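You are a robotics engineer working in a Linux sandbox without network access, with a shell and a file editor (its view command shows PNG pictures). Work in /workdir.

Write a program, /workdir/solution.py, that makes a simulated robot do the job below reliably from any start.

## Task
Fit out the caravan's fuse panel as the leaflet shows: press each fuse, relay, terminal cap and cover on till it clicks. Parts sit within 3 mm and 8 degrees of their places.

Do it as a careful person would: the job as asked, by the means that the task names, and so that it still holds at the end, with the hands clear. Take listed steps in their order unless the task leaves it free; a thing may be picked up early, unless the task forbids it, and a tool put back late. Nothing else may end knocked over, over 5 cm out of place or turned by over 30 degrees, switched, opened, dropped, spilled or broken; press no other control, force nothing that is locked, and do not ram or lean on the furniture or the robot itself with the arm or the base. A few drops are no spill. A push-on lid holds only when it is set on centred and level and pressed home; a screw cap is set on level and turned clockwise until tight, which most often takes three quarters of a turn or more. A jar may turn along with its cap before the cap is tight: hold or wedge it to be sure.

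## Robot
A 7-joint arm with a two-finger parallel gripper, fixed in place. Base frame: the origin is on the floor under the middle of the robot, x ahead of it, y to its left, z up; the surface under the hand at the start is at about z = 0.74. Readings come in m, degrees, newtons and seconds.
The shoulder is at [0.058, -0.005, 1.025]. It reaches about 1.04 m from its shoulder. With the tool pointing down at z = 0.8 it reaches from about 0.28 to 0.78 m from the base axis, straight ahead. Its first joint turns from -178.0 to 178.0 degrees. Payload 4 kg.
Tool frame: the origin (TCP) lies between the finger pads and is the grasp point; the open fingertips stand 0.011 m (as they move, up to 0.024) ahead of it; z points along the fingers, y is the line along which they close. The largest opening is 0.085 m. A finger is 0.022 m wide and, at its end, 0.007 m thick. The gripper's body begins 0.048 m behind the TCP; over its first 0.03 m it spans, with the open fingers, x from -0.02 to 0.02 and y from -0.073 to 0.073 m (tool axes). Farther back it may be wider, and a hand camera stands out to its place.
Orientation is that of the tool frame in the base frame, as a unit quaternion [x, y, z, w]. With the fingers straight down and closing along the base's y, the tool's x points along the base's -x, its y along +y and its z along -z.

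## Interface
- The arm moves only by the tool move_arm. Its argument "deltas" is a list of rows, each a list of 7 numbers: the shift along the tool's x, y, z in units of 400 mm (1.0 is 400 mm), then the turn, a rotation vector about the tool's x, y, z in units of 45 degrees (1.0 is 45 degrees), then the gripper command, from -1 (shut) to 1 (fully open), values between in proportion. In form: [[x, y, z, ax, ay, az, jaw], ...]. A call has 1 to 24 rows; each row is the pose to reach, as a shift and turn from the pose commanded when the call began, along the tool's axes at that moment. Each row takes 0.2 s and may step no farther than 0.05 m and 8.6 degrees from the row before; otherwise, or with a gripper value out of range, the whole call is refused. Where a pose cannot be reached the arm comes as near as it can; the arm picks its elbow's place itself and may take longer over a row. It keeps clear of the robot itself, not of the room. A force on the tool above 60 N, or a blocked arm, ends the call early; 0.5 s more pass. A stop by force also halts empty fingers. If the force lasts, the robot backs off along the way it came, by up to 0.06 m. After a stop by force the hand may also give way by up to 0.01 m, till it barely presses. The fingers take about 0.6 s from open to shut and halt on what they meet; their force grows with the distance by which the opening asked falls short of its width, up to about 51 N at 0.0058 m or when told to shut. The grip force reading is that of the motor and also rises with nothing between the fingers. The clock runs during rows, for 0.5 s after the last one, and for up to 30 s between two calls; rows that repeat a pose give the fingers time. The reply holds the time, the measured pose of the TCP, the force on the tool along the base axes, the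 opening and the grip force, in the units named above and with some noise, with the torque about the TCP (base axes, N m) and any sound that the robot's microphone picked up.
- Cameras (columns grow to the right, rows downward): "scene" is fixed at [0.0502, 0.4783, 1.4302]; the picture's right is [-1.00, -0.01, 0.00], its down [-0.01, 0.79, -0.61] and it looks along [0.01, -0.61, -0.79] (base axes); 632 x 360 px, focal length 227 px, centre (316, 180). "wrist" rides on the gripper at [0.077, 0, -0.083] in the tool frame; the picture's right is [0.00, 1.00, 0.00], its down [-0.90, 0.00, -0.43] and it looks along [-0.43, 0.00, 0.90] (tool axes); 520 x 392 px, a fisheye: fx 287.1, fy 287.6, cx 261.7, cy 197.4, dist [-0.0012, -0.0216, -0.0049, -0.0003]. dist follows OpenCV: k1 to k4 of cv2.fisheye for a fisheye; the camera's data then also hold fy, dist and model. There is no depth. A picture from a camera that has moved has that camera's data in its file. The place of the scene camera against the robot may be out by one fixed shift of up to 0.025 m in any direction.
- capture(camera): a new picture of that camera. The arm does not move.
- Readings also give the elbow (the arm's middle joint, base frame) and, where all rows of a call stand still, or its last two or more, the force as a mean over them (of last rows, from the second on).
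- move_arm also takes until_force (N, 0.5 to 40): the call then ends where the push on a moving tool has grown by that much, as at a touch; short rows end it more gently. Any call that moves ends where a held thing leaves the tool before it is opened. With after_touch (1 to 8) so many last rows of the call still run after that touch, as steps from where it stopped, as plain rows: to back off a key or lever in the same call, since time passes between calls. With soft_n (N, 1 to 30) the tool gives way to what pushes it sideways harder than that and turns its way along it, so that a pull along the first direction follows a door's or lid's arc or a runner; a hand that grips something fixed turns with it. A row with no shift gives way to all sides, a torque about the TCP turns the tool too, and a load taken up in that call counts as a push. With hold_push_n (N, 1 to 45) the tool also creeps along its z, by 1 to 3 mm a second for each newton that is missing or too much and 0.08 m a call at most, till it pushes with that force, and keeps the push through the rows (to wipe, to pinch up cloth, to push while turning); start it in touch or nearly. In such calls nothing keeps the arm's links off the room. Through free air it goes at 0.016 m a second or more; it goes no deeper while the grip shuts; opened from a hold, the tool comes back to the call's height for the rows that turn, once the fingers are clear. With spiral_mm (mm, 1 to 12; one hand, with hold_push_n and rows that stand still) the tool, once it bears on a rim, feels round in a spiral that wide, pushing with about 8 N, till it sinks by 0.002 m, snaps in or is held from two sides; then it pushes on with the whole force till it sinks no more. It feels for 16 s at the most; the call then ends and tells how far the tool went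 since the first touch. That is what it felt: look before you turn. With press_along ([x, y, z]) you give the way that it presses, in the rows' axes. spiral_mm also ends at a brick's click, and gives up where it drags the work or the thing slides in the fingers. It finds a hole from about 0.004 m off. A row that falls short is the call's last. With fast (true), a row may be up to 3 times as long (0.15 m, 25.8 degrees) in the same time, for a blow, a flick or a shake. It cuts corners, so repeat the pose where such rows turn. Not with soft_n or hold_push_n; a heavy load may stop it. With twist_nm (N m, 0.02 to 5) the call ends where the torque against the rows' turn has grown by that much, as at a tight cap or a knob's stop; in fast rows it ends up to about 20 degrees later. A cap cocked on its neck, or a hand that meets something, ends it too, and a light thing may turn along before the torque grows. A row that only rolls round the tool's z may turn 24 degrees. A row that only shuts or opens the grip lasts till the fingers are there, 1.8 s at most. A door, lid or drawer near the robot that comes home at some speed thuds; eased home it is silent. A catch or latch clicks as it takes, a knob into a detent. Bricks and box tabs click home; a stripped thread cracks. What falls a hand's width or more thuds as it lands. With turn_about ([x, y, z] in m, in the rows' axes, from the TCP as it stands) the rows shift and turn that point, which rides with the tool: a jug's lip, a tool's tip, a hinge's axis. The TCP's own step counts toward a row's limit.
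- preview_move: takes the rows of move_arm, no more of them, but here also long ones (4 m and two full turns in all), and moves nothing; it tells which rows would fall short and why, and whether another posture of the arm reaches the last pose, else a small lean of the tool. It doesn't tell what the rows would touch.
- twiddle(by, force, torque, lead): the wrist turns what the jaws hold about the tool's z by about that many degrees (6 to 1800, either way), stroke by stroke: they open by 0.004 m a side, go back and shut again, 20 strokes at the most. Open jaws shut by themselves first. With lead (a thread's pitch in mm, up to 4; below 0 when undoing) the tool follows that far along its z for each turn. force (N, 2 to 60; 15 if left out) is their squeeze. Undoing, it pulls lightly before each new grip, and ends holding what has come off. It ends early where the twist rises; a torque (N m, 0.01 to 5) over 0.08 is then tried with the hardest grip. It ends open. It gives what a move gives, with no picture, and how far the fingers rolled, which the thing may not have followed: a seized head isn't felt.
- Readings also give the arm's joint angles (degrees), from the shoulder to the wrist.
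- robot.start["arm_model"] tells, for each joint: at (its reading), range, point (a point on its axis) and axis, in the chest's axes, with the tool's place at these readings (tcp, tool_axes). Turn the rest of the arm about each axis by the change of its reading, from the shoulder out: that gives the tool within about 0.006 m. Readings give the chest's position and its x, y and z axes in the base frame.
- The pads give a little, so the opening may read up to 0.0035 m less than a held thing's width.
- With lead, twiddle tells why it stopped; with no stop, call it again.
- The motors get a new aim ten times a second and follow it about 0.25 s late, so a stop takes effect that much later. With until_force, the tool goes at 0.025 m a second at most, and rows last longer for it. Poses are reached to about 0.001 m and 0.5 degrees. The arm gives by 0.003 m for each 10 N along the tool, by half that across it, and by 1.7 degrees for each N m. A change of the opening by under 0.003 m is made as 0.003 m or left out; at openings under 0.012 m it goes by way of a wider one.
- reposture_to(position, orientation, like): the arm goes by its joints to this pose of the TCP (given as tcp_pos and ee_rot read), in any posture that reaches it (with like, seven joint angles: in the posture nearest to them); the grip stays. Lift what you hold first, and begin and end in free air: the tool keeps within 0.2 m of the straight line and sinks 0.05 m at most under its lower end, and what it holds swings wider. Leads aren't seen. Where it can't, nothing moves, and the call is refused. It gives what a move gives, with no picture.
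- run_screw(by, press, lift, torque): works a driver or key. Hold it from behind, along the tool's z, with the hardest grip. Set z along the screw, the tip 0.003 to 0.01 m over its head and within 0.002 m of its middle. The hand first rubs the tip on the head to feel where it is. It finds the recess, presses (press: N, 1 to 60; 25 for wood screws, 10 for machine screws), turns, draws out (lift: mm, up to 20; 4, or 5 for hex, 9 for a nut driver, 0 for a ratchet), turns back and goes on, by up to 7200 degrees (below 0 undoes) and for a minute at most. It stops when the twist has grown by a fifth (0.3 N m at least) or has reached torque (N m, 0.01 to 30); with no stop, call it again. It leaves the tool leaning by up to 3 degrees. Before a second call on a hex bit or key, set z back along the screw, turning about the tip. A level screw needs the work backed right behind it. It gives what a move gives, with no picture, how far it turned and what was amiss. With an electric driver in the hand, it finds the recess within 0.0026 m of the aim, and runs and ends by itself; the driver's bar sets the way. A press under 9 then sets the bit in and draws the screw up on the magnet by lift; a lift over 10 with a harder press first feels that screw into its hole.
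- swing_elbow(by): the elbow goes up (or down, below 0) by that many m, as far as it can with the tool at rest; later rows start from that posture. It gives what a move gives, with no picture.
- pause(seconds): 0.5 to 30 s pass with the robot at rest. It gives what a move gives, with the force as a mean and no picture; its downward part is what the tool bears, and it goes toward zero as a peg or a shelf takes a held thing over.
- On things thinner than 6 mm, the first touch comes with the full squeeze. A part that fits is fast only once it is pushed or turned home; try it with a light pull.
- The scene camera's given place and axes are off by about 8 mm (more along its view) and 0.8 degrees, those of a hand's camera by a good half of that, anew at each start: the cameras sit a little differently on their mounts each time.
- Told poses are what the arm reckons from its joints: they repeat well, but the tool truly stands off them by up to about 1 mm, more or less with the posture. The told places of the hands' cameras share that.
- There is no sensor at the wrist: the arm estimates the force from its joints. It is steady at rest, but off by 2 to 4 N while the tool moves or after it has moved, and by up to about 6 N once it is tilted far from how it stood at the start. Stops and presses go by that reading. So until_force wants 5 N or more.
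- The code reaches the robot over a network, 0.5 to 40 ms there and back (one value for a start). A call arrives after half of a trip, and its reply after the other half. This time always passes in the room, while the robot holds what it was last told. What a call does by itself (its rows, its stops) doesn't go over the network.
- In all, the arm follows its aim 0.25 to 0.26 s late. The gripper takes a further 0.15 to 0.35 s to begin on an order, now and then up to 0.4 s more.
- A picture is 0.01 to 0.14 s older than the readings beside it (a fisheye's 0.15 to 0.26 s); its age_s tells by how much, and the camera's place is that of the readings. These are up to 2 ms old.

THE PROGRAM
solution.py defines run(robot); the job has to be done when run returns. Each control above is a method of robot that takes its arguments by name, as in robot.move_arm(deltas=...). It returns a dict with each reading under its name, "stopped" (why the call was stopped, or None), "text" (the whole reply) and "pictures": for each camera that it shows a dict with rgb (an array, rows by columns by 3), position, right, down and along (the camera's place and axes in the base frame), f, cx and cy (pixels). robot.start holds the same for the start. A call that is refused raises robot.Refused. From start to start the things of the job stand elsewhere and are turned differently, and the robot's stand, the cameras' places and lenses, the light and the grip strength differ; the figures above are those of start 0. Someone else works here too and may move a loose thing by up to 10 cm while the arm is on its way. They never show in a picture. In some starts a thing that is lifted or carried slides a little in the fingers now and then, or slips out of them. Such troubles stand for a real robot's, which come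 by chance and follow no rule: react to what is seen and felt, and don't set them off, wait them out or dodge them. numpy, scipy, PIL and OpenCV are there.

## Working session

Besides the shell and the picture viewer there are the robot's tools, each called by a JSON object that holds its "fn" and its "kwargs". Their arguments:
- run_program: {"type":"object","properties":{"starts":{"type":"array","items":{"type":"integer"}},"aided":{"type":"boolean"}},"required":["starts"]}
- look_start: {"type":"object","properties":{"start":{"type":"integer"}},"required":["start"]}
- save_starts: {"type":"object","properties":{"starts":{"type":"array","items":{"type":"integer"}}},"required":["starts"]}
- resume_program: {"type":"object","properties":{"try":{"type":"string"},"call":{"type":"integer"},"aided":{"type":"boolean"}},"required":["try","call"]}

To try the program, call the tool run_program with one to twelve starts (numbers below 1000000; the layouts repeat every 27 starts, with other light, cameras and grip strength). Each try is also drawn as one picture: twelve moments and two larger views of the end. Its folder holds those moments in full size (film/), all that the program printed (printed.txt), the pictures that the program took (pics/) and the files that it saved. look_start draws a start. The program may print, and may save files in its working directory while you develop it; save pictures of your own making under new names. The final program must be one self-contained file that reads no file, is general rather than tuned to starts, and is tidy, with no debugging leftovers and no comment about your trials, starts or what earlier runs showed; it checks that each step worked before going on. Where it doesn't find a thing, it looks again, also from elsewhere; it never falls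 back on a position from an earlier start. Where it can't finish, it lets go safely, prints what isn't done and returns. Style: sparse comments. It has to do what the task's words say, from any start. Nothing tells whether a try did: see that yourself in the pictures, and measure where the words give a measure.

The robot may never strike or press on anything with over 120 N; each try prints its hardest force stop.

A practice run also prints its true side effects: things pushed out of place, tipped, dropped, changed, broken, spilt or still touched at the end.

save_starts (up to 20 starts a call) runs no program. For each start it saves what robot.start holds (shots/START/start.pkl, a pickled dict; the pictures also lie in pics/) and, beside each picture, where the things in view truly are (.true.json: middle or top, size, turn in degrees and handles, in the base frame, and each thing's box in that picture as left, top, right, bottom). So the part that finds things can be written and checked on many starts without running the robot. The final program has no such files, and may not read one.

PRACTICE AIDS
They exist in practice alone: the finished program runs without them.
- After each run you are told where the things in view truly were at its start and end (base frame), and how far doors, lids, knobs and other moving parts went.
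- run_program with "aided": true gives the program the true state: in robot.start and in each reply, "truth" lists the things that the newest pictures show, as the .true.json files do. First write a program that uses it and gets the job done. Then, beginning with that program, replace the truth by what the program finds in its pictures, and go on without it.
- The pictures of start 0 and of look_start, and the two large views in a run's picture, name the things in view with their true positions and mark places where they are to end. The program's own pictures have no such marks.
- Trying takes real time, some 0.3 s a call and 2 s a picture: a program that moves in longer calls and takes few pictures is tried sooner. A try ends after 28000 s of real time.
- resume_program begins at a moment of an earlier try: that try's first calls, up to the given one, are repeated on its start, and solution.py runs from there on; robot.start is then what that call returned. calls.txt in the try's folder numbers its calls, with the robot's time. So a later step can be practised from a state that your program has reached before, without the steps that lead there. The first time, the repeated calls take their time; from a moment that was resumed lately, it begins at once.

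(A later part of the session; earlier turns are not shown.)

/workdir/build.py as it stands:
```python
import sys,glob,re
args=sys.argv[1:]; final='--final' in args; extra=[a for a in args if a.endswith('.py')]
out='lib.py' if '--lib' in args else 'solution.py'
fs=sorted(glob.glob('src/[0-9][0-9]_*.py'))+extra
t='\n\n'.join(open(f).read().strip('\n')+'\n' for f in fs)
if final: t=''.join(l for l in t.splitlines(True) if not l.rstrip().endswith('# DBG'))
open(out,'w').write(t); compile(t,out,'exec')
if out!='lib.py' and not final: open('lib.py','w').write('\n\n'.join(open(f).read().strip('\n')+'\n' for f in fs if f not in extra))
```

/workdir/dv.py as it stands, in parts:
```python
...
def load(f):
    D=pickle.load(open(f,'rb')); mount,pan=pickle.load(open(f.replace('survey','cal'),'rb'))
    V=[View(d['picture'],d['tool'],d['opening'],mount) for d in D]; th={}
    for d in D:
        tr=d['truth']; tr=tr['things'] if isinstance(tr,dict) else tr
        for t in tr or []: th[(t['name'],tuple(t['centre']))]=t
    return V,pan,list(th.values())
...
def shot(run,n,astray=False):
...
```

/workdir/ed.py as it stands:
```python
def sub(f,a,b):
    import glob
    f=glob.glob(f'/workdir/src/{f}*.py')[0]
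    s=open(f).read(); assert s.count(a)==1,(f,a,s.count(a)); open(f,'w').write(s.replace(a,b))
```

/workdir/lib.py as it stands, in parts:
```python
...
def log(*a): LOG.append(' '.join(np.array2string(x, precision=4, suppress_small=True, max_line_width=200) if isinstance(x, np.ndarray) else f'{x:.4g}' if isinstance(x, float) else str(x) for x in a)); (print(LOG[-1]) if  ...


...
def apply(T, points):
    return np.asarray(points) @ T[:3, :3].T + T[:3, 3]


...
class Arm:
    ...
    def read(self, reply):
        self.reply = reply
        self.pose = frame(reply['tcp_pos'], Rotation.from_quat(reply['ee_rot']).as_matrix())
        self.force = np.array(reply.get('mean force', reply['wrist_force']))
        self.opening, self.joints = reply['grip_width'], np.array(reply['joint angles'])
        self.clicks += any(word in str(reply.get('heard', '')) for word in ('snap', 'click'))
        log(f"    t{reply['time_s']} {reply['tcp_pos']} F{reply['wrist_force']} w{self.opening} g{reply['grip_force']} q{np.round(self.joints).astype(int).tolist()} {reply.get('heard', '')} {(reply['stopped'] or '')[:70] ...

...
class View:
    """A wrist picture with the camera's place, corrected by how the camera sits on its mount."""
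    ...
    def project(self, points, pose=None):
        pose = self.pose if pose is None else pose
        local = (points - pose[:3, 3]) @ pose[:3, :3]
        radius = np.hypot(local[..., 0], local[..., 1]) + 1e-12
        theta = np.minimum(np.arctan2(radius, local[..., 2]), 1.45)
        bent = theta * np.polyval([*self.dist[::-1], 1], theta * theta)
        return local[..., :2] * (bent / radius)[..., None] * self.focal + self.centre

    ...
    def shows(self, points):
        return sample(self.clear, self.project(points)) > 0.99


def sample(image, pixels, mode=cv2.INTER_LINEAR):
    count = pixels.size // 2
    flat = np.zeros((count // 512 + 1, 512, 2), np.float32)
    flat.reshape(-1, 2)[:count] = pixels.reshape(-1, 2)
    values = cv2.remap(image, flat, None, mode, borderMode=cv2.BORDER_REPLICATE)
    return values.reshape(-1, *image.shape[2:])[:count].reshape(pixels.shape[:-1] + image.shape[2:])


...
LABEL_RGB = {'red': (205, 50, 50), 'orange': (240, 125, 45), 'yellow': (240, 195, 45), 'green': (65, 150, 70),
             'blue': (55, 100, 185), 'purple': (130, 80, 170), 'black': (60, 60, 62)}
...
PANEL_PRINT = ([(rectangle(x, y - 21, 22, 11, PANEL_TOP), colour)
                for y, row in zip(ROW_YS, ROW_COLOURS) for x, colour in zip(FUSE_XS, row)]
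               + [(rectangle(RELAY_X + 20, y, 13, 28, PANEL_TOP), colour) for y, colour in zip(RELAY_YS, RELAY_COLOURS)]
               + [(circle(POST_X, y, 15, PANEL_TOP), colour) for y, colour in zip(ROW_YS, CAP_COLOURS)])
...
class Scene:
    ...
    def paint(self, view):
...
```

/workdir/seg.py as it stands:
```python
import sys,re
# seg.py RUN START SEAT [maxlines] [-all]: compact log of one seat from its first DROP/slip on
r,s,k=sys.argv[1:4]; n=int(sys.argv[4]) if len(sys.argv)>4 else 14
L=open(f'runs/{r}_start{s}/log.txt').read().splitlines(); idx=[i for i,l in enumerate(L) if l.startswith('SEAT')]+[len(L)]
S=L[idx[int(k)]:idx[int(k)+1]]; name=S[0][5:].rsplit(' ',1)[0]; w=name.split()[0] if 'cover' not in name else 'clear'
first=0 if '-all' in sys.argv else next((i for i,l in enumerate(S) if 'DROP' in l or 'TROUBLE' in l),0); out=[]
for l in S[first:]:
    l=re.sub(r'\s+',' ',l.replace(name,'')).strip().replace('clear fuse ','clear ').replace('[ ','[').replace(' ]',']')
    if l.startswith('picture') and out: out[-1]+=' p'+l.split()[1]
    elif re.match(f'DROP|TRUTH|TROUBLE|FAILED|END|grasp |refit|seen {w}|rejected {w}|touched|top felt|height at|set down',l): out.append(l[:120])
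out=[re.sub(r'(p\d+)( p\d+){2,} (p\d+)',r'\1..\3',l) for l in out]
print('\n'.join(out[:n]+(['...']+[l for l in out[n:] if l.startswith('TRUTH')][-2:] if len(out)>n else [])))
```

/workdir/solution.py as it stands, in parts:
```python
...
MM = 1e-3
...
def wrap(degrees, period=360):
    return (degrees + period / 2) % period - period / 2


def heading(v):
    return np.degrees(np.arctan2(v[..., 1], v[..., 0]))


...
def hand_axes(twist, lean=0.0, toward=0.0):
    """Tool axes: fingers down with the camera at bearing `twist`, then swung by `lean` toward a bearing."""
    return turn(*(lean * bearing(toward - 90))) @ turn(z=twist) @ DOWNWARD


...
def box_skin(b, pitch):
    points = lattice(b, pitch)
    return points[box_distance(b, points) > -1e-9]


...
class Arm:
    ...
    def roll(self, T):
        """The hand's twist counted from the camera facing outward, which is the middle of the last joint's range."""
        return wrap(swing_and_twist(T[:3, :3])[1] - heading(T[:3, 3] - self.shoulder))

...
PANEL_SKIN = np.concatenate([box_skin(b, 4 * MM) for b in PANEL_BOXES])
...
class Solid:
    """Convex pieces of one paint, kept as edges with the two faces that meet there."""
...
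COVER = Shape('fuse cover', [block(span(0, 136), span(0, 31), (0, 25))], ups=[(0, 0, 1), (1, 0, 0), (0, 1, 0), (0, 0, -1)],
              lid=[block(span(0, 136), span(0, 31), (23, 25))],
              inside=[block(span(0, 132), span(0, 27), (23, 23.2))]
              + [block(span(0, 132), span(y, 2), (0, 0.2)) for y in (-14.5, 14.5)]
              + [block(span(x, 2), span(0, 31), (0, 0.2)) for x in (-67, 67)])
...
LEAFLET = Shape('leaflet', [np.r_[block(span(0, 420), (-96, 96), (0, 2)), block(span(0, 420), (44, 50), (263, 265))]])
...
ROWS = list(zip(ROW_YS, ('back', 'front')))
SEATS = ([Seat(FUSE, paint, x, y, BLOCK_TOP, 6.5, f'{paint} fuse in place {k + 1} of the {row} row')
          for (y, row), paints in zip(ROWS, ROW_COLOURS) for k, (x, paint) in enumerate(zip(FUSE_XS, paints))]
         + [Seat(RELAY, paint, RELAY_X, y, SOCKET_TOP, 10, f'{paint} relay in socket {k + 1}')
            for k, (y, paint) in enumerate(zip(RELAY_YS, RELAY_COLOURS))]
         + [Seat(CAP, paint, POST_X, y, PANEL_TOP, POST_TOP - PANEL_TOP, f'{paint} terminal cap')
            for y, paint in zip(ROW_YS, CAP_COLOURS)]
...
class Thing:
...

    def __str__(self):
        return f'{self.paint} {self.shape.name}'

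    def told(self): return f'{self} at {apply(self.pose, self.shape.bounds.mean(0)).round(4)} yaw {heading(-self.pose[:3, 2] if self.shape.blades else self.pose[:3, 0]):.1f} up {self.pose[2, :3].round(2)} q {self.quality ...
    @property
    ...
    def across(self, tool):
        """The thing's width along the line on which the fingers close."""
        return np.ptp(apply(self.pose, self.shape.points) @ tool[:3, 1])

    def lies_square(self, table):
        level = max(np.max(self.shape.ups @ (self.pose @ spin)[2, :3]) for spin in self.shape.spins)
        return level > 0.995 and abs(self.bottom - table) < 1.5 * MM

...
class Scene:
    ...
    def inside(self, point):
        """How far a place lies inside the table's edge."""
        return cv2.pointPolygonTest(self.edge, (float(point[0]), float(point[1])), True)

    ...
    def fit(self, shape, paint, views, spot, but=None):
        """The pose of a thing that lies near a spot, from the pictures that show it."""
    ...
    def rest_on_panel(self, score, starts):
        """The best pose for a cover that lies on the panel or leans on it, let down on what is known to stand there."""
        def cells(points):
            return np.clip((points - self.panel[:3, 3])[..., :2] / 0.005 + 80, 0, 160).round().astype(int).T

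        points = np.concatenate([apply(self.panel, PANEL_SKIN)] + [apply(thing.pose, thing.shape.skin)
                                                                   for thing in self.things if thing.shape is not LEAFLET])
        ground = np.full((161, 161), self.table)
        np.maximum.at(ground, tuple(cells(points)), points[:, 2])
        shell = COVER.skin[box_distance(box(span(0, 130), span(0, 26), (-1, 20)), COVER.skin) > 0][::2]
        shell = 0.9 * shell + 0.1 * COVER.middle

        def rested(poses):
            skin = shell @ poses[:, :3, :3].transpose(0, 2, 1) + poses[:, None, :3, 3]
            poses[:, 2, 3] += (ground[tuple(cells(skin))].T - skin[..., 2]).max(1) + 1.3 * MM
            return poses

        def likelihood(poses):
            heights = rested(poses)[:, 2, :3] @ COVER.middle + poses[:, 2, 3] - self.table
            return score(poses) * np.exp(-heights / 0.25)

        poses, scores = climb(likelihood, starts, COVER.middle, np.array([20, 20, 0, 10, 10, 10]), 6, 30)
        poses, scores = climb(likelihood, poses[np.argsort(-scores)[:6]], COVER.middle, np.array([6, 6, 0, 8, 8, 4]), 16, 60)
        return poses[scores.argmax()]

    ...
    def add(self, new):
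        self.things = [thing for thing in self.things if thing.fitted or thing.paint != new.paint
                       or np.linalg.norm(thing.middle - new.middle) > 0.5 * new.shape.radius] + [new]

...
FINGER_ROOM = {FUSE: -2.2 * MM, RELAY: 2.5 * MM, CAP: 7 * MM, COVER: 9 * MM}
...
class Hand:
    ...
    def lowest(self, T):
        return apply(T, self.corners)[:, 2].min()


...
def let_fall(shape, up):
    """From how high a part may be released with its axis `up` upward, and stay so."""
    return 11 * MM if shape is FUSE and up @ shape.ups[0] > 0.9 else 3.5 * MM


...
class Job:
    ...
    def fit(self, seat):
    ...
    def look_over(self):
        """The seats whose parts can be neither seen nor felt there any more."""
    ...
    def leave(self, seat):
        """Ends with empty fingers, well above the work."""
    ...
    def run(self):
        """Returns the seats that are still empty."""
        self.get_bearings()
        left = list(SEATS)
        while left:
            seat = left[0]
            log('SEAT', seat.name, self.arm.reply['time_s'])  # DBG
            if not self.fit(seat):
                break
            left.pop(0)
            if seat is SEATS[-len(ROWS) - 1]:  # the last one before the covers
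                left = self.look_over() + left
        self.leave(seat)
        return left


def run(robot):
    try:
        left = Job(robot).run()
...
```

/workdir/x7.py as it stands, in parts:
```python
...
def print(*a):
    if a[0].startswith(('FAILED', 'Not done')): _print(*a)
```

View /workdir/runs/042_start120/film.png

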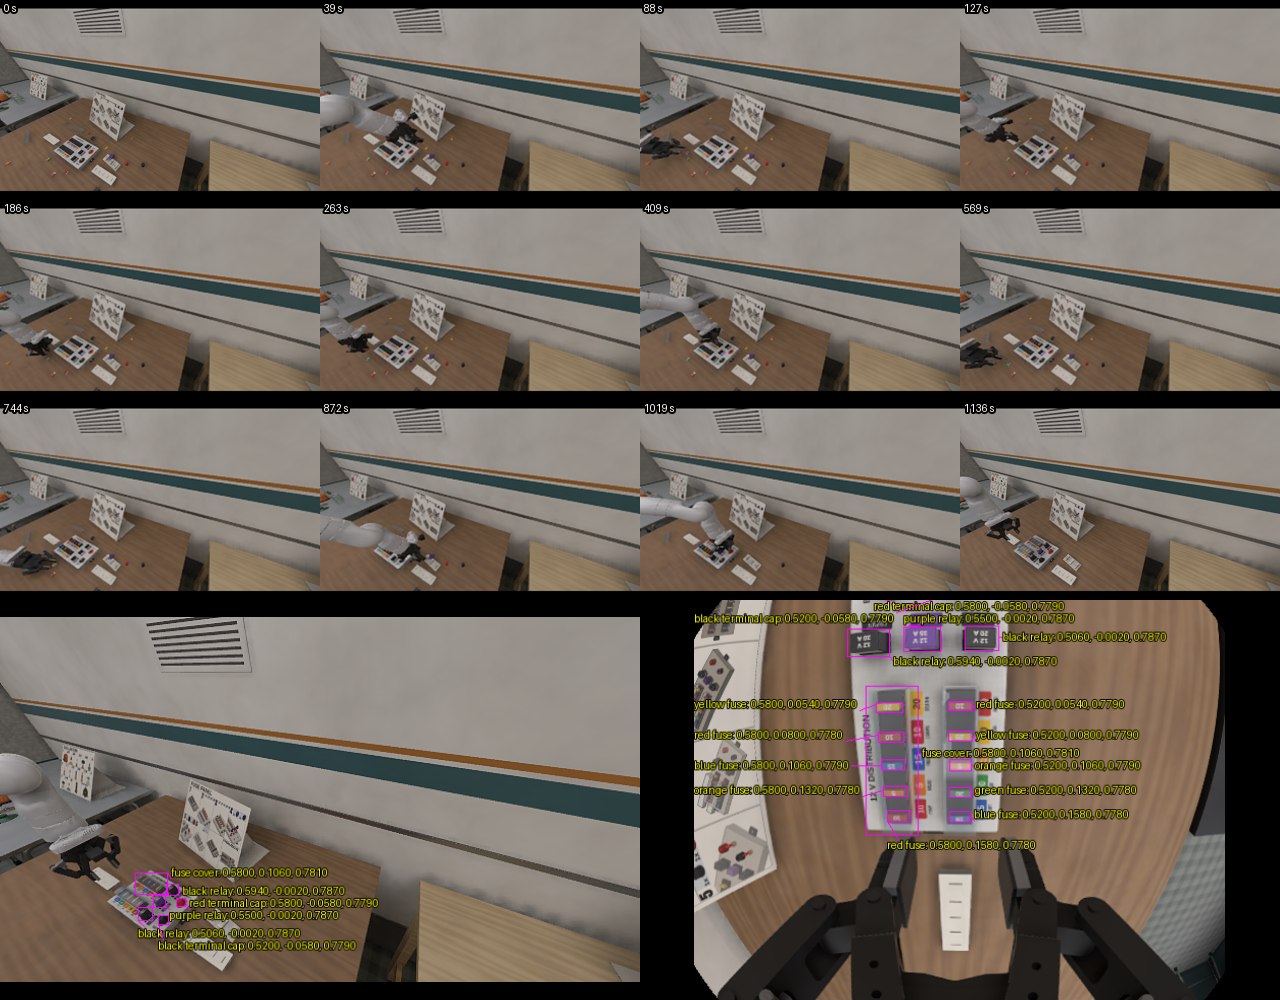

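```bash
cd /workdir && python3 seg.py 042 120 0 30 -all; echo; python3 seg.py 042 122 2 24 -all; echo; for s in 120 122; do n=$(grep -n "did not click" runs/042_start$s/log.txt | head -1 | cut -d: -f1); a=$(head -$n runs/042_start$s/log.txt | grep -n "touched" | tail -1 | cut -d: -f1); sed -n "${a},${n}p" runs/042_start$s/log.txt | grep -vE "^ +t[0-9]" | sed -E 's/ +/ /g' | tr '\n' ';' | cut -c1-1400; echo; echo; done
```

```text
seen red fuse at [0.6836 0.1188 0.7426] yaw -68.0 up [1. 0. 0.05] q 0.93 n 1432 p18
refit red fuse at [0.6832 0.1197 0.7426] yaw -67.6 up [1. 0. 0.05] q 0.93 n 588 moved [-0.4596 0.8756 0.]
grasp fuse to stage cost 1.5 axis 1 lean 0 roll -79 [0.682 0.1225 0.7643] 0.0291 True
height at grasp -0.6945
set down at height 0.1055 p19
refit red fuse at [0.4543 0.2376 0.7426] yaw -57.7 up [1. 0. 0.05] q 0.90 n 536 moved [2.2842 -3.0567 0.]
grasp fuse direct cost 6.5 axis 1 lean 65 roll -91 [0.4431 0.2554 0.7602] 0.0291 True
height at grasp -0.2367 p20
touched -2.52 over the mouth [-0.2 1.2 4.]
top felt -2.7
END height -2.7 clicks 0
TROUBLE it did not click p21 p22
seen red fuse at [0.5679 0.2071 0.7426] yaw 28.6 up [1. 0. 0.05] q 0.94 n 1242 p23 p24
seen red fuse at [0.5683 0.2065 0.7426] yaw 31.1 up [1. 0. 0.05] q 0.91 n 1384 p25
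refit red fuse at [0.5681 0.2073 0.7426] yaw 27.1 up [1. 0. 0.05] q 0.86 n 626 moved [-0.3893 0.9982 0.]
grasp lump to stage cost 1.6 axis 1 lean 0 roll -133 [0.5702 0.2152 0.764] 0.03529 True
height at grasp -0.7571
TROUBLE the fingers did not close on it squarely p26 p27
seen red fuse at [0.5673 0.2009 0.7426] yaw 71.4 up [1. 0. 0.05] q 0.89 n 1168 p28
refit red fuse at [0.5669 0.1992 0.7426] yaw 77.3 up [1. 0. 0.05] q 0.82 n 397 moved [-0.0338 -1.7171 0.]
grasp lump to stage cost 5.1 axis 1 lean 0 roll 38 [0.5714 0.2076 0.764] 0.03529 True
height at grasp -0.8571
set down at height 0.1429 p29 p30
seen red fuse at [0.4512 0.2445 0.7426] yaw -47.9 up [1. 0. 0.05] q 0.93 n 1426 p31
refit red fuse at [0.4525 0.2435 0.7426] yaw -48.0 up [1. 0. 0.05] q 0.91 n 547 moved [1.2299 -1.0433 0.]
grasp fuse direct cost 6.4 axis 1 lean 65 roll -82 [0.4384 0.2591 0.7602] 0.0291 True
height at grasp -0.2367 p32
touched -1.4 over the mouth [0.2 0.8 5.1]
top felt 4
END height -0.4 clicks 1

seen blue fuse at [0.6932 -0.0136 0.7426] yaw -80.6 up [1. 0. 0.05] q 0.88 n 1608 p28
refit blue fuse at [0.6926 -0.0124 0.7426] yaw -80.7 up [1. 0. 0.05] q 0.94 n 654 moved [-0.6882 1.1757 0.]
grasp fuse to stage cost 1.5 axis 1 lean 0 roll -80 [0.6921 -0.0094 0.7643] 0.0291 True
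height at grasp -0.3945
set down at height 0.005455 p29
refit blue fuse at [0.4198 0.1357 0.7426] yaw -70.1 up [1. 0. 0.05] q 0.91 n 621 moved [0.2338 -1.742 0.]
grasp fuse direct cost 6.5 axis 1 lean 65 roll -94 [0.4126 0.1554 0.7602] 0.0291 True
height at grasp 0.0633 p30
touched -3.277 over the mouth [-0.2 0.7 3.2]
top felt 5.7
END height 3.9 clicks 0
TROUBLE it did not click p31 p32
seen blue fuse at [0.5796 0.107 0.7912] yaw 107.0 up [0.72 -0.24 -0.65] q 0.70 n 2622 p33
refit blue fuse at [0.579 0.1074 0.7912] yaw 98.7 up [0.72 -0.24 -0.65] q 0.92 n 647 moved [-0.9569 0.3503 0.]
grasp fuse to stage cost 3.9 axis 1 lean 14 roll -105 [0.5741 0.1017 0.8088] 0.0291 True
height at grasp -3.066
set down at height 1.422 p34 p35
seen blue fuse at [0.4057 0.102 0.7426] yaw 111.1 up [1. 0. 0.05] q 0.92 n 1643 p36
refit blue fuse at [0.4055 0.1028 0.7426] yaw 111.5 up [1. 0. 0.05] q 0.94 n 658 moved [-0.1732 0.8565 0.]
grasp fuse to stage cost 1.9 axis 1 lean 0 roll -85 [0.4066 0.1 0.7643] 0.0291 True
height at grasp -0.5945
set down at height -0.1945 p37
refit blue fuse at [0.4198 0.1362 0.7426] yaw -69.2 up [1. 0. 0.05] q 0.91 n 613 moved [0.2499 -1.2239 0.]
grasp fuse direct cost 6.5 axis 1 lean 65 roll -93 [0.4124 0.1558 0.7602] 0.0291 True
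...

 touched -2.52 over the mouth [-0.2 1.2 4. ]; slide [0. 0. 0.] [-0.1 -0.3 4.7]; slide [ 1.3 -0. 0. ] [-0.1 -1.2 4.5]; slide [ 2.6 -0. 0. ] [-0. -1.2 4.5]; press [-0.2 -0.9 3.7] [ 1.2 -0.5 8.6]; press [-0.3 -1. 3.7] [ 0.9 -0.7 13.2]; press [-0.3 -0.9 3.7] [-0.2 -0.8 16.1]; press [-0.2 -0.8 3.6] [ 0.7 -1.3 18.8]; press [-0.1 -0.9 3.6] [ 0.6 -0.9 23.5]; press [ 0. -0.8 3.5] [ 1.2 -0.9 26.2]; press [ 0. -0.8 3.4] [ 1.2 -0.8 30.6]; press [-0.1 -0.3 3. ] [ 2.8 -1.8 33.2]; top felt -2.7; END red fuse in place 1 of the back row height -2.7 clicks 0; TROUBLE red fuse in place 1 of the back row it did not click;


 touched -3.277 over the mouth [-0.2 0.7 3.2]; slide [0. 0. 0.] [-0.2 0.5 3.2]; slide [1.3 0. 0. ] [-0.1 0.5 3.2]; slide [2.6 0. 0. ] [-0.1 0.5 3.1]; press [-0.3 -0.3 2.8] [5.6 1.3 8.4]; ended early: joints allow a turn about the tool's z of: [120.0, -320.0] ; top felt 5.7; press [-0.2 -0.4 5.5] [-0.5 -0.4 8.9]; press [ 0.1 -1. 5.2] [-0.6 -1.1 13.3]; press [ 0.1 -1.5 4.9] [-3.2 -1.3 17.8]; press [-0.1 -2.3 4.5] [-4.3 -2. 21.7]; press [-0.1 -3.4 3.9] [-6.7 -0.2 26.3]; END blue fuse in place 3 of the back row height 3.9 clicks 0; TROUBLE blue fuse in place 3 of the back row it did not click;
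```

```bash
cd /workdir && python3 - <<'E'
import glob,re,collections
rows=[]
for d in sorted(glob.glob('runs/042_start*')+glob.glob('runs/035_start*')+glob.glob('runs/031_start*')):
    L=open(d+'/log.txt').read().splitlines(); seat=''; cur=None
    for l in L:
        if l.startswith('SEAT'): seat=l
        if 'fuse in place' not in seat: continue
        if 'touched' in l: cur=dict(d=d[5:],t=float(l.split()[1]),slides=0,press=[],top=None)
        elif cur is None: continue
        elif 'slide [' in l:
            cur['slides']+=1; cur['last']=[float(x) for x in re.findall(r'\[([^\]]*)\]',l)[1].split()]
        elif 'press [' in l and cur['top'] is None:
            m=re.findall(r'\[([^\]]*)\]',l); cur['press'].append((float(m[0].split()[2]),float(m[1].split()[2])))
        elif 'top felt' in l: cur['top']=float(l.split()[-1])
        elif 'END' in l: cur['ok']=l.endswith('1'); rows.append(cur); cur=None
print(len(rows),'inserts; failed',sum(not r['ok'] for r in rows))
for r in rows:
    if not r['ok']: print(r['d'],'touch',r['t'],'slides',r['slides'],r['last'],r['press'][-3:],'top',r['top'])
ok=[r for r in rows if r['ok']]
import numpy as np
print('ok touch pct',np.percentile([r['t'] for r in ok],[1,10,50,90,99]).round(1),'end z',np.percentile([r['press'][-1][0] for r in ok],[1,10,50,90,99]).round(1),'end F',np.percentile([r['press'][-1][1] for r in ok],[1,10,50,90,99]).round(1))
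T=[r['top'] for r in ok if r['top'] is not None]; print(len(T),'needed top press',np.percentile(T,[1,10,50,90,99]).round(1))
print('presses',collections.Counter(len(r['press']) for r in ok))
E
```

```text
366 inserts; failed 6
031_start96 touch -5.379 slides 7 [0.1, 0.0, 1.2] [(1.2, 5.5)] top -3.0
035_start102 touch -2.78 slides 3 [-0.0, 0.2, 3.7] [(3.5, 6.7), (2.9, 11.4)] top -2.8
035_start112 touch -2.602 slides 7 [0.1, -0.3, 4.1] [(3.6, 9.4), (3.5, 10.9), (3.0, 14.5)] top -3.0
035_start112 touch -2.359 slides 3 [0.2, 0.1, 4.1] [(3.4, 7.9), (2.9, 10.4)] top -2.8
042_start120 touch -2.52 slides 3 [-0.0, -1.2, 4.5] [(3.5, 26.2), (3.4, 30.6), (3.0, 33.2)] top -2.7
042_start122 touch -3.277 slides 3 [-0.1, 0.5, 3.1] [(2.8, 8.4)] top 5.7
ok touch pct [-3.7 -3.1 -2.2 -1.   0.4] end z [0.4 1.8 2.5 2.9 3. ] end F [ 6.6  9.1 13.5 20.6 31.3]
349 needed top press [1.5 2.6 3.8 4.7 5.7]
presses Counter({2: 105, 3: 92, 4: 69, 1: 33, 5: 32, 6: 19, 7: 4, 10: 2, 8: 2, 9: 1, 12: 1})
```

```bash
cd /workdir && python3 build.py --final && wc solution.py && grep -nE "DBG|pickle|log\(|open\(|\.told\(|\.cost|truth|shots" solution.py; python3 -m pyflakes solution.py 2>&1 | head; python3 - <<'E'
import ast,re,collections
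src=open('solution.py').read(); tree=ast.parse(src)
names=collections.Counter(re.findall(r'[A-Za-z_]\w*',src))
defs=set()
for n in ast.walk(tree):
    if isinstance(n,(ast.FunctionDef,ast.ClassDef)): defs.add(n.name)
    elif isinstance(n,ast.Attribute) and isinstance(n.ctx,ast.Store): defs.add(n.attr)
    elif isinstance(n,(ast.Import,ast.ImportFrom)): defs|={a.asname or a.name for a in n.names}
for n in tree.body:
    if isinstance(n,ast.Assign):
        defs|={x.id for t in n.targets for x in ast.walk(t) if isinstance(x,ast.Name)}
print('used once only:',sorted(d for d in defs if names[d]<2))
loads={n.attr for n in ast.walk(tree) if isinstance(n,ast.Attribute) and isinstance(n.ctx,ast.Load)}
print('attrs never read:',sorted({n.attr for n in ast.walk(tree) if isinstance(n,ast.Attribute) and isinstance(n.ctx,ast.Store)}-loads))
for f in ast.walk(tree):
    if isinstance(f,ast.FunctionDef):
        st={n.id for n in ast.walk(f) if isinstance(n,ast.Name) and isinstance(n.ctx,ast.Store)}|{a.arg for a in f.args.args}
        ld={n.id for n in ast.walk(f) if isinstance(n,ast.Name) and isinstance(n.ctx,ast.Load)}
        if st-ld-{'_','self'}: print('unused in',f.name,st-ld-{'_','self'})
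print('longest lines',sorted(map(len,src.splitlines()))[-8:], 'over 120:',sum(len(l)>120 for l in src.splitlines()))
E
grep -n "#" solution.py | cut -c1-170; sed -n '/^def spot_panel/,/^class Solid/p' solution.py
```

```text
 1846 11617 96097 solution.py
python3.13: No module named pyflakes
used once only: ['__str__']
attrs never read: []
longest lines [127, 128, 128, 129, 129, 131, 133, 133] over 120: 30
214:        last_joint = roll + 0.6 * wrap(q[6] - roll)  # the elbow takes over a share of the turn
267:            self.send([target])  # a stretched arm takes longer to settle
455:# Panel axes: x along the fuse rows toward the relays, y toward the printed title, z up from the table.
649:        self.spins = [frame(R=turn(z=angle)) for angle in range(0, 360, spin)]  # the turns that leave it as it is
705:            hints = votes * np.where(votes > 0, 0.8, 0.1)  # an upright clear wall may show or not
779:        self.fitted = None  # the seat that it has clicked into
846:        for paint in ('orange', 'yellow'):  # in shade these look like the table
1051:                    gone = not np.isnan(self.refit(thing, views).quality)  # on end or on the panel it doesn't show
1085:            for _ in range(2 if shapes else 0):  # things of one paint that touch come apart in the second round
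1104:# How far above a part's origin the fingers stay as it goes in. A fuse is too low to be seated in the grip.
1232:        self.failed, self.blocked = [], []  # grasps that failed, places where something unseen was felt
1362:        ends = (-0.05, 0.05) if part.shape is COVER and too_far(part.middle) else (0,)  # so it swings round toward the arm
1416:LOW_THINGS = 0.032  # below this height over the table the hand feels its way, since things may have been moved
1446:        time.sleep(0.3)  # the pictures lag behind the arm
1611:                        self.inspect(thing.middle)  # from afar one shape may pass for another
1642:            if before is None or np.linalg.norm(before - part.middle) > 2.5 * MM:  # else it was found there again
1660:            self.scene.misjudged = part  # it lies on another of its faces
1675:        if height > 0.012 and len(self.planner.blocked) < 2:  # the same at a third place is due to the grip
1704:            else:  # a hood that has slid down in the fingers is on while the tool still stands high
1757:                    self.grasp.turn_over()  # the pictures don't always tell which side of a hood is open
1835:            if seat is SEATS[-len(ROWS) - 1]:  # the last one before the covers
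def spot_panel(view, table, near=None):
    """The panel's pose as one picture shows it, or None."""
    z = table + PANEL_TOP * MM
    if near is None:
        middle = view.on_level(view.centre, z)
        score, place, yaw = match_template(view, middle, 0.65, 5 * MM, np.arange(0, 360, 6), panel_template)
        if score < 0.4:
            return None
    else:
        place, yaw = np.array([*near[:2, 3], z]), heading(near[:3, 0])
    score, place, yaw = match_template(view, place, 0.2, 1.5 * MM, yaw + np.arange(-4, 4.1), panel_template, 0.3)
    return frame([*place[:2], table], turn(z=yaw)) if score > 0.5 else None


def print_edges(view, panel, reach):
    """Model points on the outlines of the panel's labels, with the picture's edges that belong to them."""
    eye = apply(inverse(panel), view.eye)
    points = apply(panel, PRINT_POINTS)
    good = view.shows(points) & (angle_between(view.eye - points, UP) < 68)
    for b in PANEL_BLOCKS + PANEL_POSTS:
        good &= ~box_blocks(b, PRINT_POINTS, eye, -0.9 * MM)
    tangents = PRINT_TANGENTS[good] @ panel[:3, :3].T
    pixels, normals, contrast = find_edges(view, points[good], tangents, reach, np.cross(UP, tangents))
    return PRINT_POINTS[good][contrast > 25], pixels[contrast > 25], normals[contrast > 25]


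def refine_panel(view, panel, reaches=(4, 2, 1.5), slack=(2, 2, 2, 0.1, 0.1, 0.3)):
    """The label edges that one picture shows once the panel's pose is fitted to it; None if too few fit."""
    start, step = panel, np.zeros(6)
    for reach in reaches:
        edges = points, pixels, normals = print_edges(view, panel, reach)
        if len(points) < 40:
            return None

        def errors(step):
            return np.sum((view.project(apply(nudged(start, step), points)) - pixels) * normals, 1)

        step = least_squares(lambda s: np.r_[soften(errors(s), reach / 4), 0.5 * s / slack], step).x
        panel = nudged(start, step)
    return edges if np.mean(np.abs(errors(step)) < 0.8) > 0.7 else None


def calibrate(views, edges, panel, mount):
    """Fits the camera's seat on its mount and the panel's place to the label edges of several pictures."""
    def unpack(x):
        return x[:6], nudged(panel, [*x[6:8], 0, 0, 0, x[8]]), x[9], x[10:].reshape(-1, 6)

    def residuals(x):
        seat, pose, spread, sway = unpack(x)
        errors = [np.sum((view.project(apply(nudged(pose, off), points), nudged(view.told, seat)) - pixels) * normals, 1)
                  for view, (points, pixels, normals), off in zip(views, edges, sway)]
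        return np.r_[soften(np.concatenate(errors) - spread, 0.5) / 0.6,
                     (sway / [0.4, 0.4, 0.4, 0.04, 0.04, 0.04]).ravel(), seat / [6, 6, 6, 0.6, 0.6, 0.6]]

    fit = least_squares(residuals, np.r_[mount, np.zeros(4 + 6 * len(views))])
    return unpack(fit.x)[:2]


class Solid:
```

```bash
cd /workdir && cat > e39.py <<'E'
from ed import sub
sub('50','''    def __str__(self):
        return f'{self.paint} {self.shape.name}'

    def told(self): return f'{self} at''','''    def told(self): return f'{self.paint} {self.shape.name} at''')
sub('70','''        left = list(SEATS)
        while left:
            seat = left[0]
            log('SEAT', seat.name, self.arm.reply['time_s'])  # DBG
            if not self.fit(seat):
                break
            left.pop(0)
            if seat is SEATS[-len(ROWS) - 1]:  # the last one before the covers
                left = self.look_over() + left
        self.leave(seat)
        return left
''','''        left = list(SEATS)
        try:
            while left:
                seat = left[0]
                log('SEAT', seat.name, self.arm.reply['time_s'])  # DBG
                if not self.fit(seat):
                    break
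                left.pop(0)
                if seat is SEATS[-len(ROWS) - 1]:  # the last one before the covers
                    left = self.look_over() + left
        except Trouble as trouble:
            print(f'{seat.name}: {trouble}')
        self.leave(seat)
        return left
''')
E
python3 e39.py && python3 build.py --final && cp solution.py /tmp/before_wrap.py && awk 'length>120 && !/# DBG$/ {print FILENAME":"FNR": "$0}' src/[0-9]*.py | sed 's/^src\/\([0-9]*\)_[a-z]*.py/\1/'
```

```text
10:92:             spin = self.roll(B) - self.roll(A) + wrap(heading(B[:3, 3] - self.shoulder) - heading(A[:3, 3] - self.shoulder))
30:138:         errors = [np.sum((view.project(apply(nudged(pose, off), points), nudged(view.told, seat)) - pixels) * normals, 1)
40:42:         self.body, self.blades, self.lid, self.inside = (Solid(some) if some else None for some in (body, blades, lid, inside))
40:79: COVER = Shape('fuse cover', [block(span(0, 136), span(0, 31), (0, 25))], ups=[(0, 0, 1), (1, 0, 0), (0, 1, 0), (0, 0, -1)],
50:137:         clouds = [box_skin(b, 0.03) for b in boxes] + [shape for shape, colour in PANEL_PRINT if colour == paint or haze]
50:179:             return sum(weight * each.total(solid, poses, which) for solid, weight in shape.showing(poses) for each in body)
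50:190:             rim_votes, rim = (np.diff(sum(each.total(shape.body, both, which) for each in body))[0] for which in ('votes', 'area'))
50:208:         starts = np.array([shape.resting(up, yaw, spot) for up in ups for yaw in range(0, 180 if up[2] ** 2 == 1 else 360, 30)])
50:233:                                                                    for thing in self.things if thing.shape is not LEAFLET])
50:249:         poses, scores = climb(likelihood, poses[np.argsort(-scores)[:6]], COVER.middle, np.array([6, 6, 0, 8, 8, 4]), 16, 60)
50:266:         return sorted((cover for cover in self.loose(COVER) if self.over_panel(cover.middle, 0.02)), key=lambda cover: cover.quality)
50:271:         return np.subtract(*(sum((each.shape, each.paint) == (shape, paint) for each in some) for some in (SEATS, fitted)))
50:324:                     found.append((stats[k, 4], view, pixels[np.linalg.norm(pixels - middles[k], axis=1).argmin()], place))
50:335:                     if (np.linalg.norm((place - around)[:2]) > radius or sum(np.linalg.norm(place - old) < 0.01 for old in tried) > 1
60:21:         self.corners, self.trunk_corners = (np.concatenate([corners(b) for b in some]) for some in (self.boxes, self.trunk))
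60:35:         margins = np.repeat([0] + [0.007 * (thing.shape is LEAFLET) for thing in things], [len(cloud) for cloud in clouds])
60:88:                     cost = abs(rise - slope) / 8 + abs(rise) / 20 + (abs(lean) + abs(lean_after)) / 50 + 2.5 * (axis == 2)
60:102:     floor, fall = (FINGER_ROOM[shape], 0) if for_seat else ((shape.points @ up).min() - 3.5 * MM, let_fall(shape, up) - 3.5 * MM)
60:116:             face = (apply(pose, shape.skin[np.abs(shape.skin[:, axis] - end) < 0.6 * shape.pitch]) - places[:, None]) @ R
60:124:         options += [(costs[i], (shape, pose, axis, frame(places[i], R), waist + heights[i] == 0)) for i in np.nonzero(good)[0]]
60:205:         """The grasp that is to follow on a stage: one for the seat, or else one that turns the part the usual way up."""
60:247:         """The pose of the shut fingers on a part's top, and a shift that takes it into the open; None if there is none."""
60:260:             if min(gaps) > -2 * MM and self.scene.inside(part.middle + way[-1]) > min(0.1, self.scene.inside(part.middle)):
60:262:         ends = (-0.05, 0.05) if part.shape is COVER and too_far(part.middle) else (0,)  # so it swings round toward the arm
60:265:         turns = [hand_axes(twist) for twist in angles[::2]] + [hand_axes(outward, lean, outward) for lean in range(20, 61, 4)]
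60:278:         for height, roll, lean in itertools.product(least_height + np.arange(5) * 0.03, (0, -80, 80), (20, 10, 0, -12, 32, 45)):
60:282:             if all(self.arm.ease(T) > 3 and room.clearance(hand, T) > 0.015 and hand.lowest(T) > self.scene.table + 0.035
70:80:         panel = self.calibrate(views, [pose if pose is None else refine_panel(view, pose, (7, 4, 2, 1.5), (9, 9, 9, 0.5, 0.5, 1))
70:165:         """The part for a seat that lies at a spot, or None. Where one is missing, a poor match will do for a few tries."""
70:252:         if grasp.shape is COVER and part.lies_square(self.scene.table) and (empty or width > part.across(grasp.tool) + 3 * MM):
```

```bash
cd /workdir && python3 build.py --lib && cat > e40.py <<'E'
from dv import *
seen={}
for d in sorted(glob.glob('runs/042_start*')+glob.glob('runs/035_start*')+glob.glob('runs/031_start*')):
    s=int(d.split('start')[1])
    if s%27 in seen or not glob.glob(d+'/p017.pkl'): continue
    run=d[5:]; _,S=shot(run,17); mount=pickle.load(open(f'{d}/p017.pkl','rb'))[3]; votes=np.zeros((len(PANEL_PRINT),7)); P=list(LABEL_RGB)
    for n in range(2,7):
        pic,tool,op,_,_=pickle.load(open(f'{d}/p{n:03d}.pkl','rb')); v=View(pic,tool,op,mount); S.paint(v)
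        for k,(poly,c) in enumerate(PANEL_PRINT):
            pts=apply(S.panel,poly.mean(0)+0.75*(poly-poly.mean(0))); pts=pts[v.shows(pts)]
            if len(pts): votes[k]+=[sample(v.paints[p],v.project(pts)).sum() for p in P]
    seen[s%27]=[(k,P[i]) for k,(i,(_,c)) in enumerate(zip(votes.argmax(1),PANEL_PRINT)) if P[i]!=c]
print(len(seen),'layouts; mismatches:',{k:v for k,v in seen.items() if v})
E
python3 e40.py
```

```text
27 layouts; mismatches: {}
```

```bash
cd /workdir && cat > e39.py <<'E'
import glob
def brk(f, before, after, anchor):
    """Breaks the line between two texts; the second part is aligned with `anchor` (a text in the first part) or a column."""
    f=glob.glob(f'src/{f}*.py')[0]; L=open(f).read().split('\n')
    hits=[i for i,l in enumerate(L) if before+' '+after in l and len(l)>120]; assert len(hits)==1,(before,after,hits)
    l=L[hits[0]]; k=l.index(before+' '+after)+len(before)
    col=anchor if isinstance(anchor,int) else l.index(anchor)
    L[hits[0]:hits[0]+1]=[l[:k],' '*col+l[k+1:]]; open(f,'w').write('\n'.join(L))
from ed import sub
sub('10',"spin = self.roll(B) - self.roll(A) + wrap(heading(B[:3, 3] - self.shoulder) - heading(A[:3, 3] - self.shoulder))",
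"spin = (self.roll(B) - self.roll(A)\n                    + wrap(heading(B[:3, 3] - self.shoulder) - heading(A[:3, 3] - self.shoulder)))")
brk('30','- pixels)','* normals, 1)','(view.project(apply')
brk('40','else None','for some in','Solid(some)')
brk('40','(0, 25))],','ups=',"'fuse cover'")
sub('50',"clouds = [box_skin(b, 0.03) for b in boxes] + [shape for shape, colour in PANEL_PRINT if colour == paint or haze]",
"clouds = ([box_skin(b, 0.03) for b in boxes]\n                  + [shape for shape, colour in PANEL_PRINT if colour == paint or haze])")
brk('50','poses, which)','for solid, weight','weight * each')
brk('50','body))[0]','for which in','np.diff')
brk('50','for up in ups','for yaw in','shape.resting')
sub('50',"""points = np.concatenate([apply(self.panel, PANEL_SKIN)] + [apply(thing.pose, thing.shape.skin)
                                                                   for thing in self.things if thing.shape is not LEAFLET])""",
"""points = np.concatenate([apply(self.panel, PANEL_SKIN)]
                                + [apply(thing.pose, thing.shape.skin)
                                   for thing in self.things if thing.shape is not LEAFLET])""")
brk('50','COVER.middle,','np.array([6, 6','likelihood')
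brk('50','0.02)),','key=','(cover for')
brk('50','for each in some)','for some in','sum((each')
brk('50','found.append((stats[k, 4], view,','pixels[','stats[k, 4], view')
brk('50','> radius','or sum(',28)
brk('60','for b in some])','for some in','np.concatenate')
brk('60','for thing in things],','[len(cloud)','[0] +')
sub('60',"cost = abs(rise - slope) / 8 + abs(rise) / 20 + (abs(lean) + abs(lean_after)) / 50 + 2.5 * (axis == 2)",
"cost = (abs(rise - slope) / 8 + abs(rise) / 20 + (abs(lean) + abs(lean_after)) / 50\n                            + 2.5 * (axis == 2))")
sub('60',"floor, fall = (FINGER_ROOM[shape], 0) if for_seat else ((shape.points @ up).min() - 3.5 * MM, let_fall(shape, up) - 3.5 * MM)",
"floor, fall = ((FINGER_ROOM[shape], 0) if for_seat\n                   else ((shape.points @ up).min() - 3.5 * MM, let_fall(shape, up) - 3.5 * MM))")
brk('60','shape.pitch])','- places[:, None])','apply(pose')
brk('60','== 0))','for i in','(costs[i]')
sub('60',"The grasp that is to follow on a stage: one for the seat, or else one that turns the part the usual way up.","The grasp to follow on a stage: one for the seat, or else one that turns the part the usual way up.")
sub('60',"The pose of the shut fingers on a part's top, and a shift that takes it into the open; None if there is none.","The pose of the shut fingers on a part's top and a shift that takes it into the open, or None.")
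sub('60',"if min(gaps) > -2 * MM and self.scene.inside(part.middle + way[-1]) > min(0.1, self.scene.inside(part.middle)):",
"if (min(gaps) > -2 * MM\n                    and self.scene.inside(part.middle + way[-1]) > min(0.1, self.scene.inside(part.middle))):")
sub('60',"# so it swings round toward the arm","# to swing it toward the arm")
sub('60',"turns = [hand_axes(twist) for twist in angles[::2]] + [hand_axes(outward, lean, outward) for lean in range(20, 61, 4)]",
"turns = ([hand_axes(twist) for twist in angles[::2]]\n                 + [hand_axes(outward, lean, outward) for lean in range(20, 61, 4)])")
brk('60','(0, -80, 80),','(20, 10','least_height +')
sub('60',"""> 0.015 and hand.lowest(T) > self.scene.table + 0.035
                   for T in poses):""","""> 0.015
                   and hand.lowest(T) > self.scene.table + 0.035 for T in poses):""")
brk('70','if pose is None','else refine_panel','pose if pose')
sub('70',"The part for a seat that lies at a spot, or None. Where one is missing, a poor match will do for a few tries.","The part for a seat that lies at a spot, or None. Where one is missing, a poor match will do at first.")
sub('70',"if grasp.shape is COVER and part.lies_square(self.scene.table) and (empty or width > part.across(grasp.tool) + 3 * MM):",
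"if (grasp.shape is COVER and part.lies_square(self.scene.table)\n                and (empty or width > part.across(grasp.tool) + 3 * MM)):")
E
python3 e39.py && python3 build.py --final && python3 - <<'E'
import ast
def dump(f):
    t=ast.parse(open(f).read())
    for n in ast.walk(t):
        if isinstance(n,(ast.FunctionDef,ast.ClassDef)) and ast.get_docstring(n): n.body[0].value.value=''
    return ast.dump(t)
print('same code:',dump('solution.py')==dump('/tmp/before_wrap.py'),'| over 120:',[l for l in open('solution.py').read().splitlines() if len(l)>120])
E
grep -cE "DBG|pickle|log\(|open\(" solution.py; rm -rf src_043; cp -r src src_043; cp solution.py final_043.py; md5sum solution.py; sed -n '/^class Thing/,/def middle/p' solution.py; head -20 solution.py; tail -32 solution.py
```

```text
same code: True | over 120: []
0
f866a87575d0f2e0a55c405b4b528cb2  solution.py
class Thing:
    def __init__(self, shape, paint, pose, score=0.0, quality=1.0, detail=0.0):
        self.shape, self.paint, self.pose = shape, paint, pose
        self.score, self.quality, self.detail = score, quality, detail
        self.fitted = None  # the seat that it has clicked into

    @property
    def middle(self):
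"""Fit out the caravan's fuse panel in the leaflet's order: fuses, relays, terminal caps, covers."""
import heapq
import itertools
import time

import cv2
import numpy as np
from scipy.optimize import least_squares
from scipy.spatial import ConvexHull
from scipy.spatial.transform import Rotation

MM = 1e-3
UP = np.array([0.0, 0.0, 1.0])
DOWNWARD = np.diag([1.0, -1.0, -1.0])


class Trouble(Exception):
    """A step did not work out."""


            if self.grasp:
                self.put_back(seat)
        except Trouble:
            if self.grasp:
                self.arm.touch(raised_to(self.arm.pose, self.scene.table))
                self.let_go(self.grasp.opening, 0.03)
        self.back_off(0.1)

    def run(self):
        """Returns the seats that are still empty."""
        self.get_bearings()
        left = list(SEATS)
        try:
            while left:
                seat = left[0]
                if not self.fit(seat):
                    break
                left.pop(0)
                if seat is SEATS[-len(ROWS) - 1]:  # the last one before the covers
                    left = self.look_over() + left
        except Trouble as trouble:
            print(f'{seat.name}: {trouble}')
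        self.leave(seat)
        return left


def run(robot):
    try:
        left = Job(robot).run()
        print('Not done: ' + '; '.join(seat.name for seat in left) if left else 'Every part has clicked home.')
    except Trouble as trouble:
        print(f'Not done: the panel is not fitted out, since {trouble}.')
```

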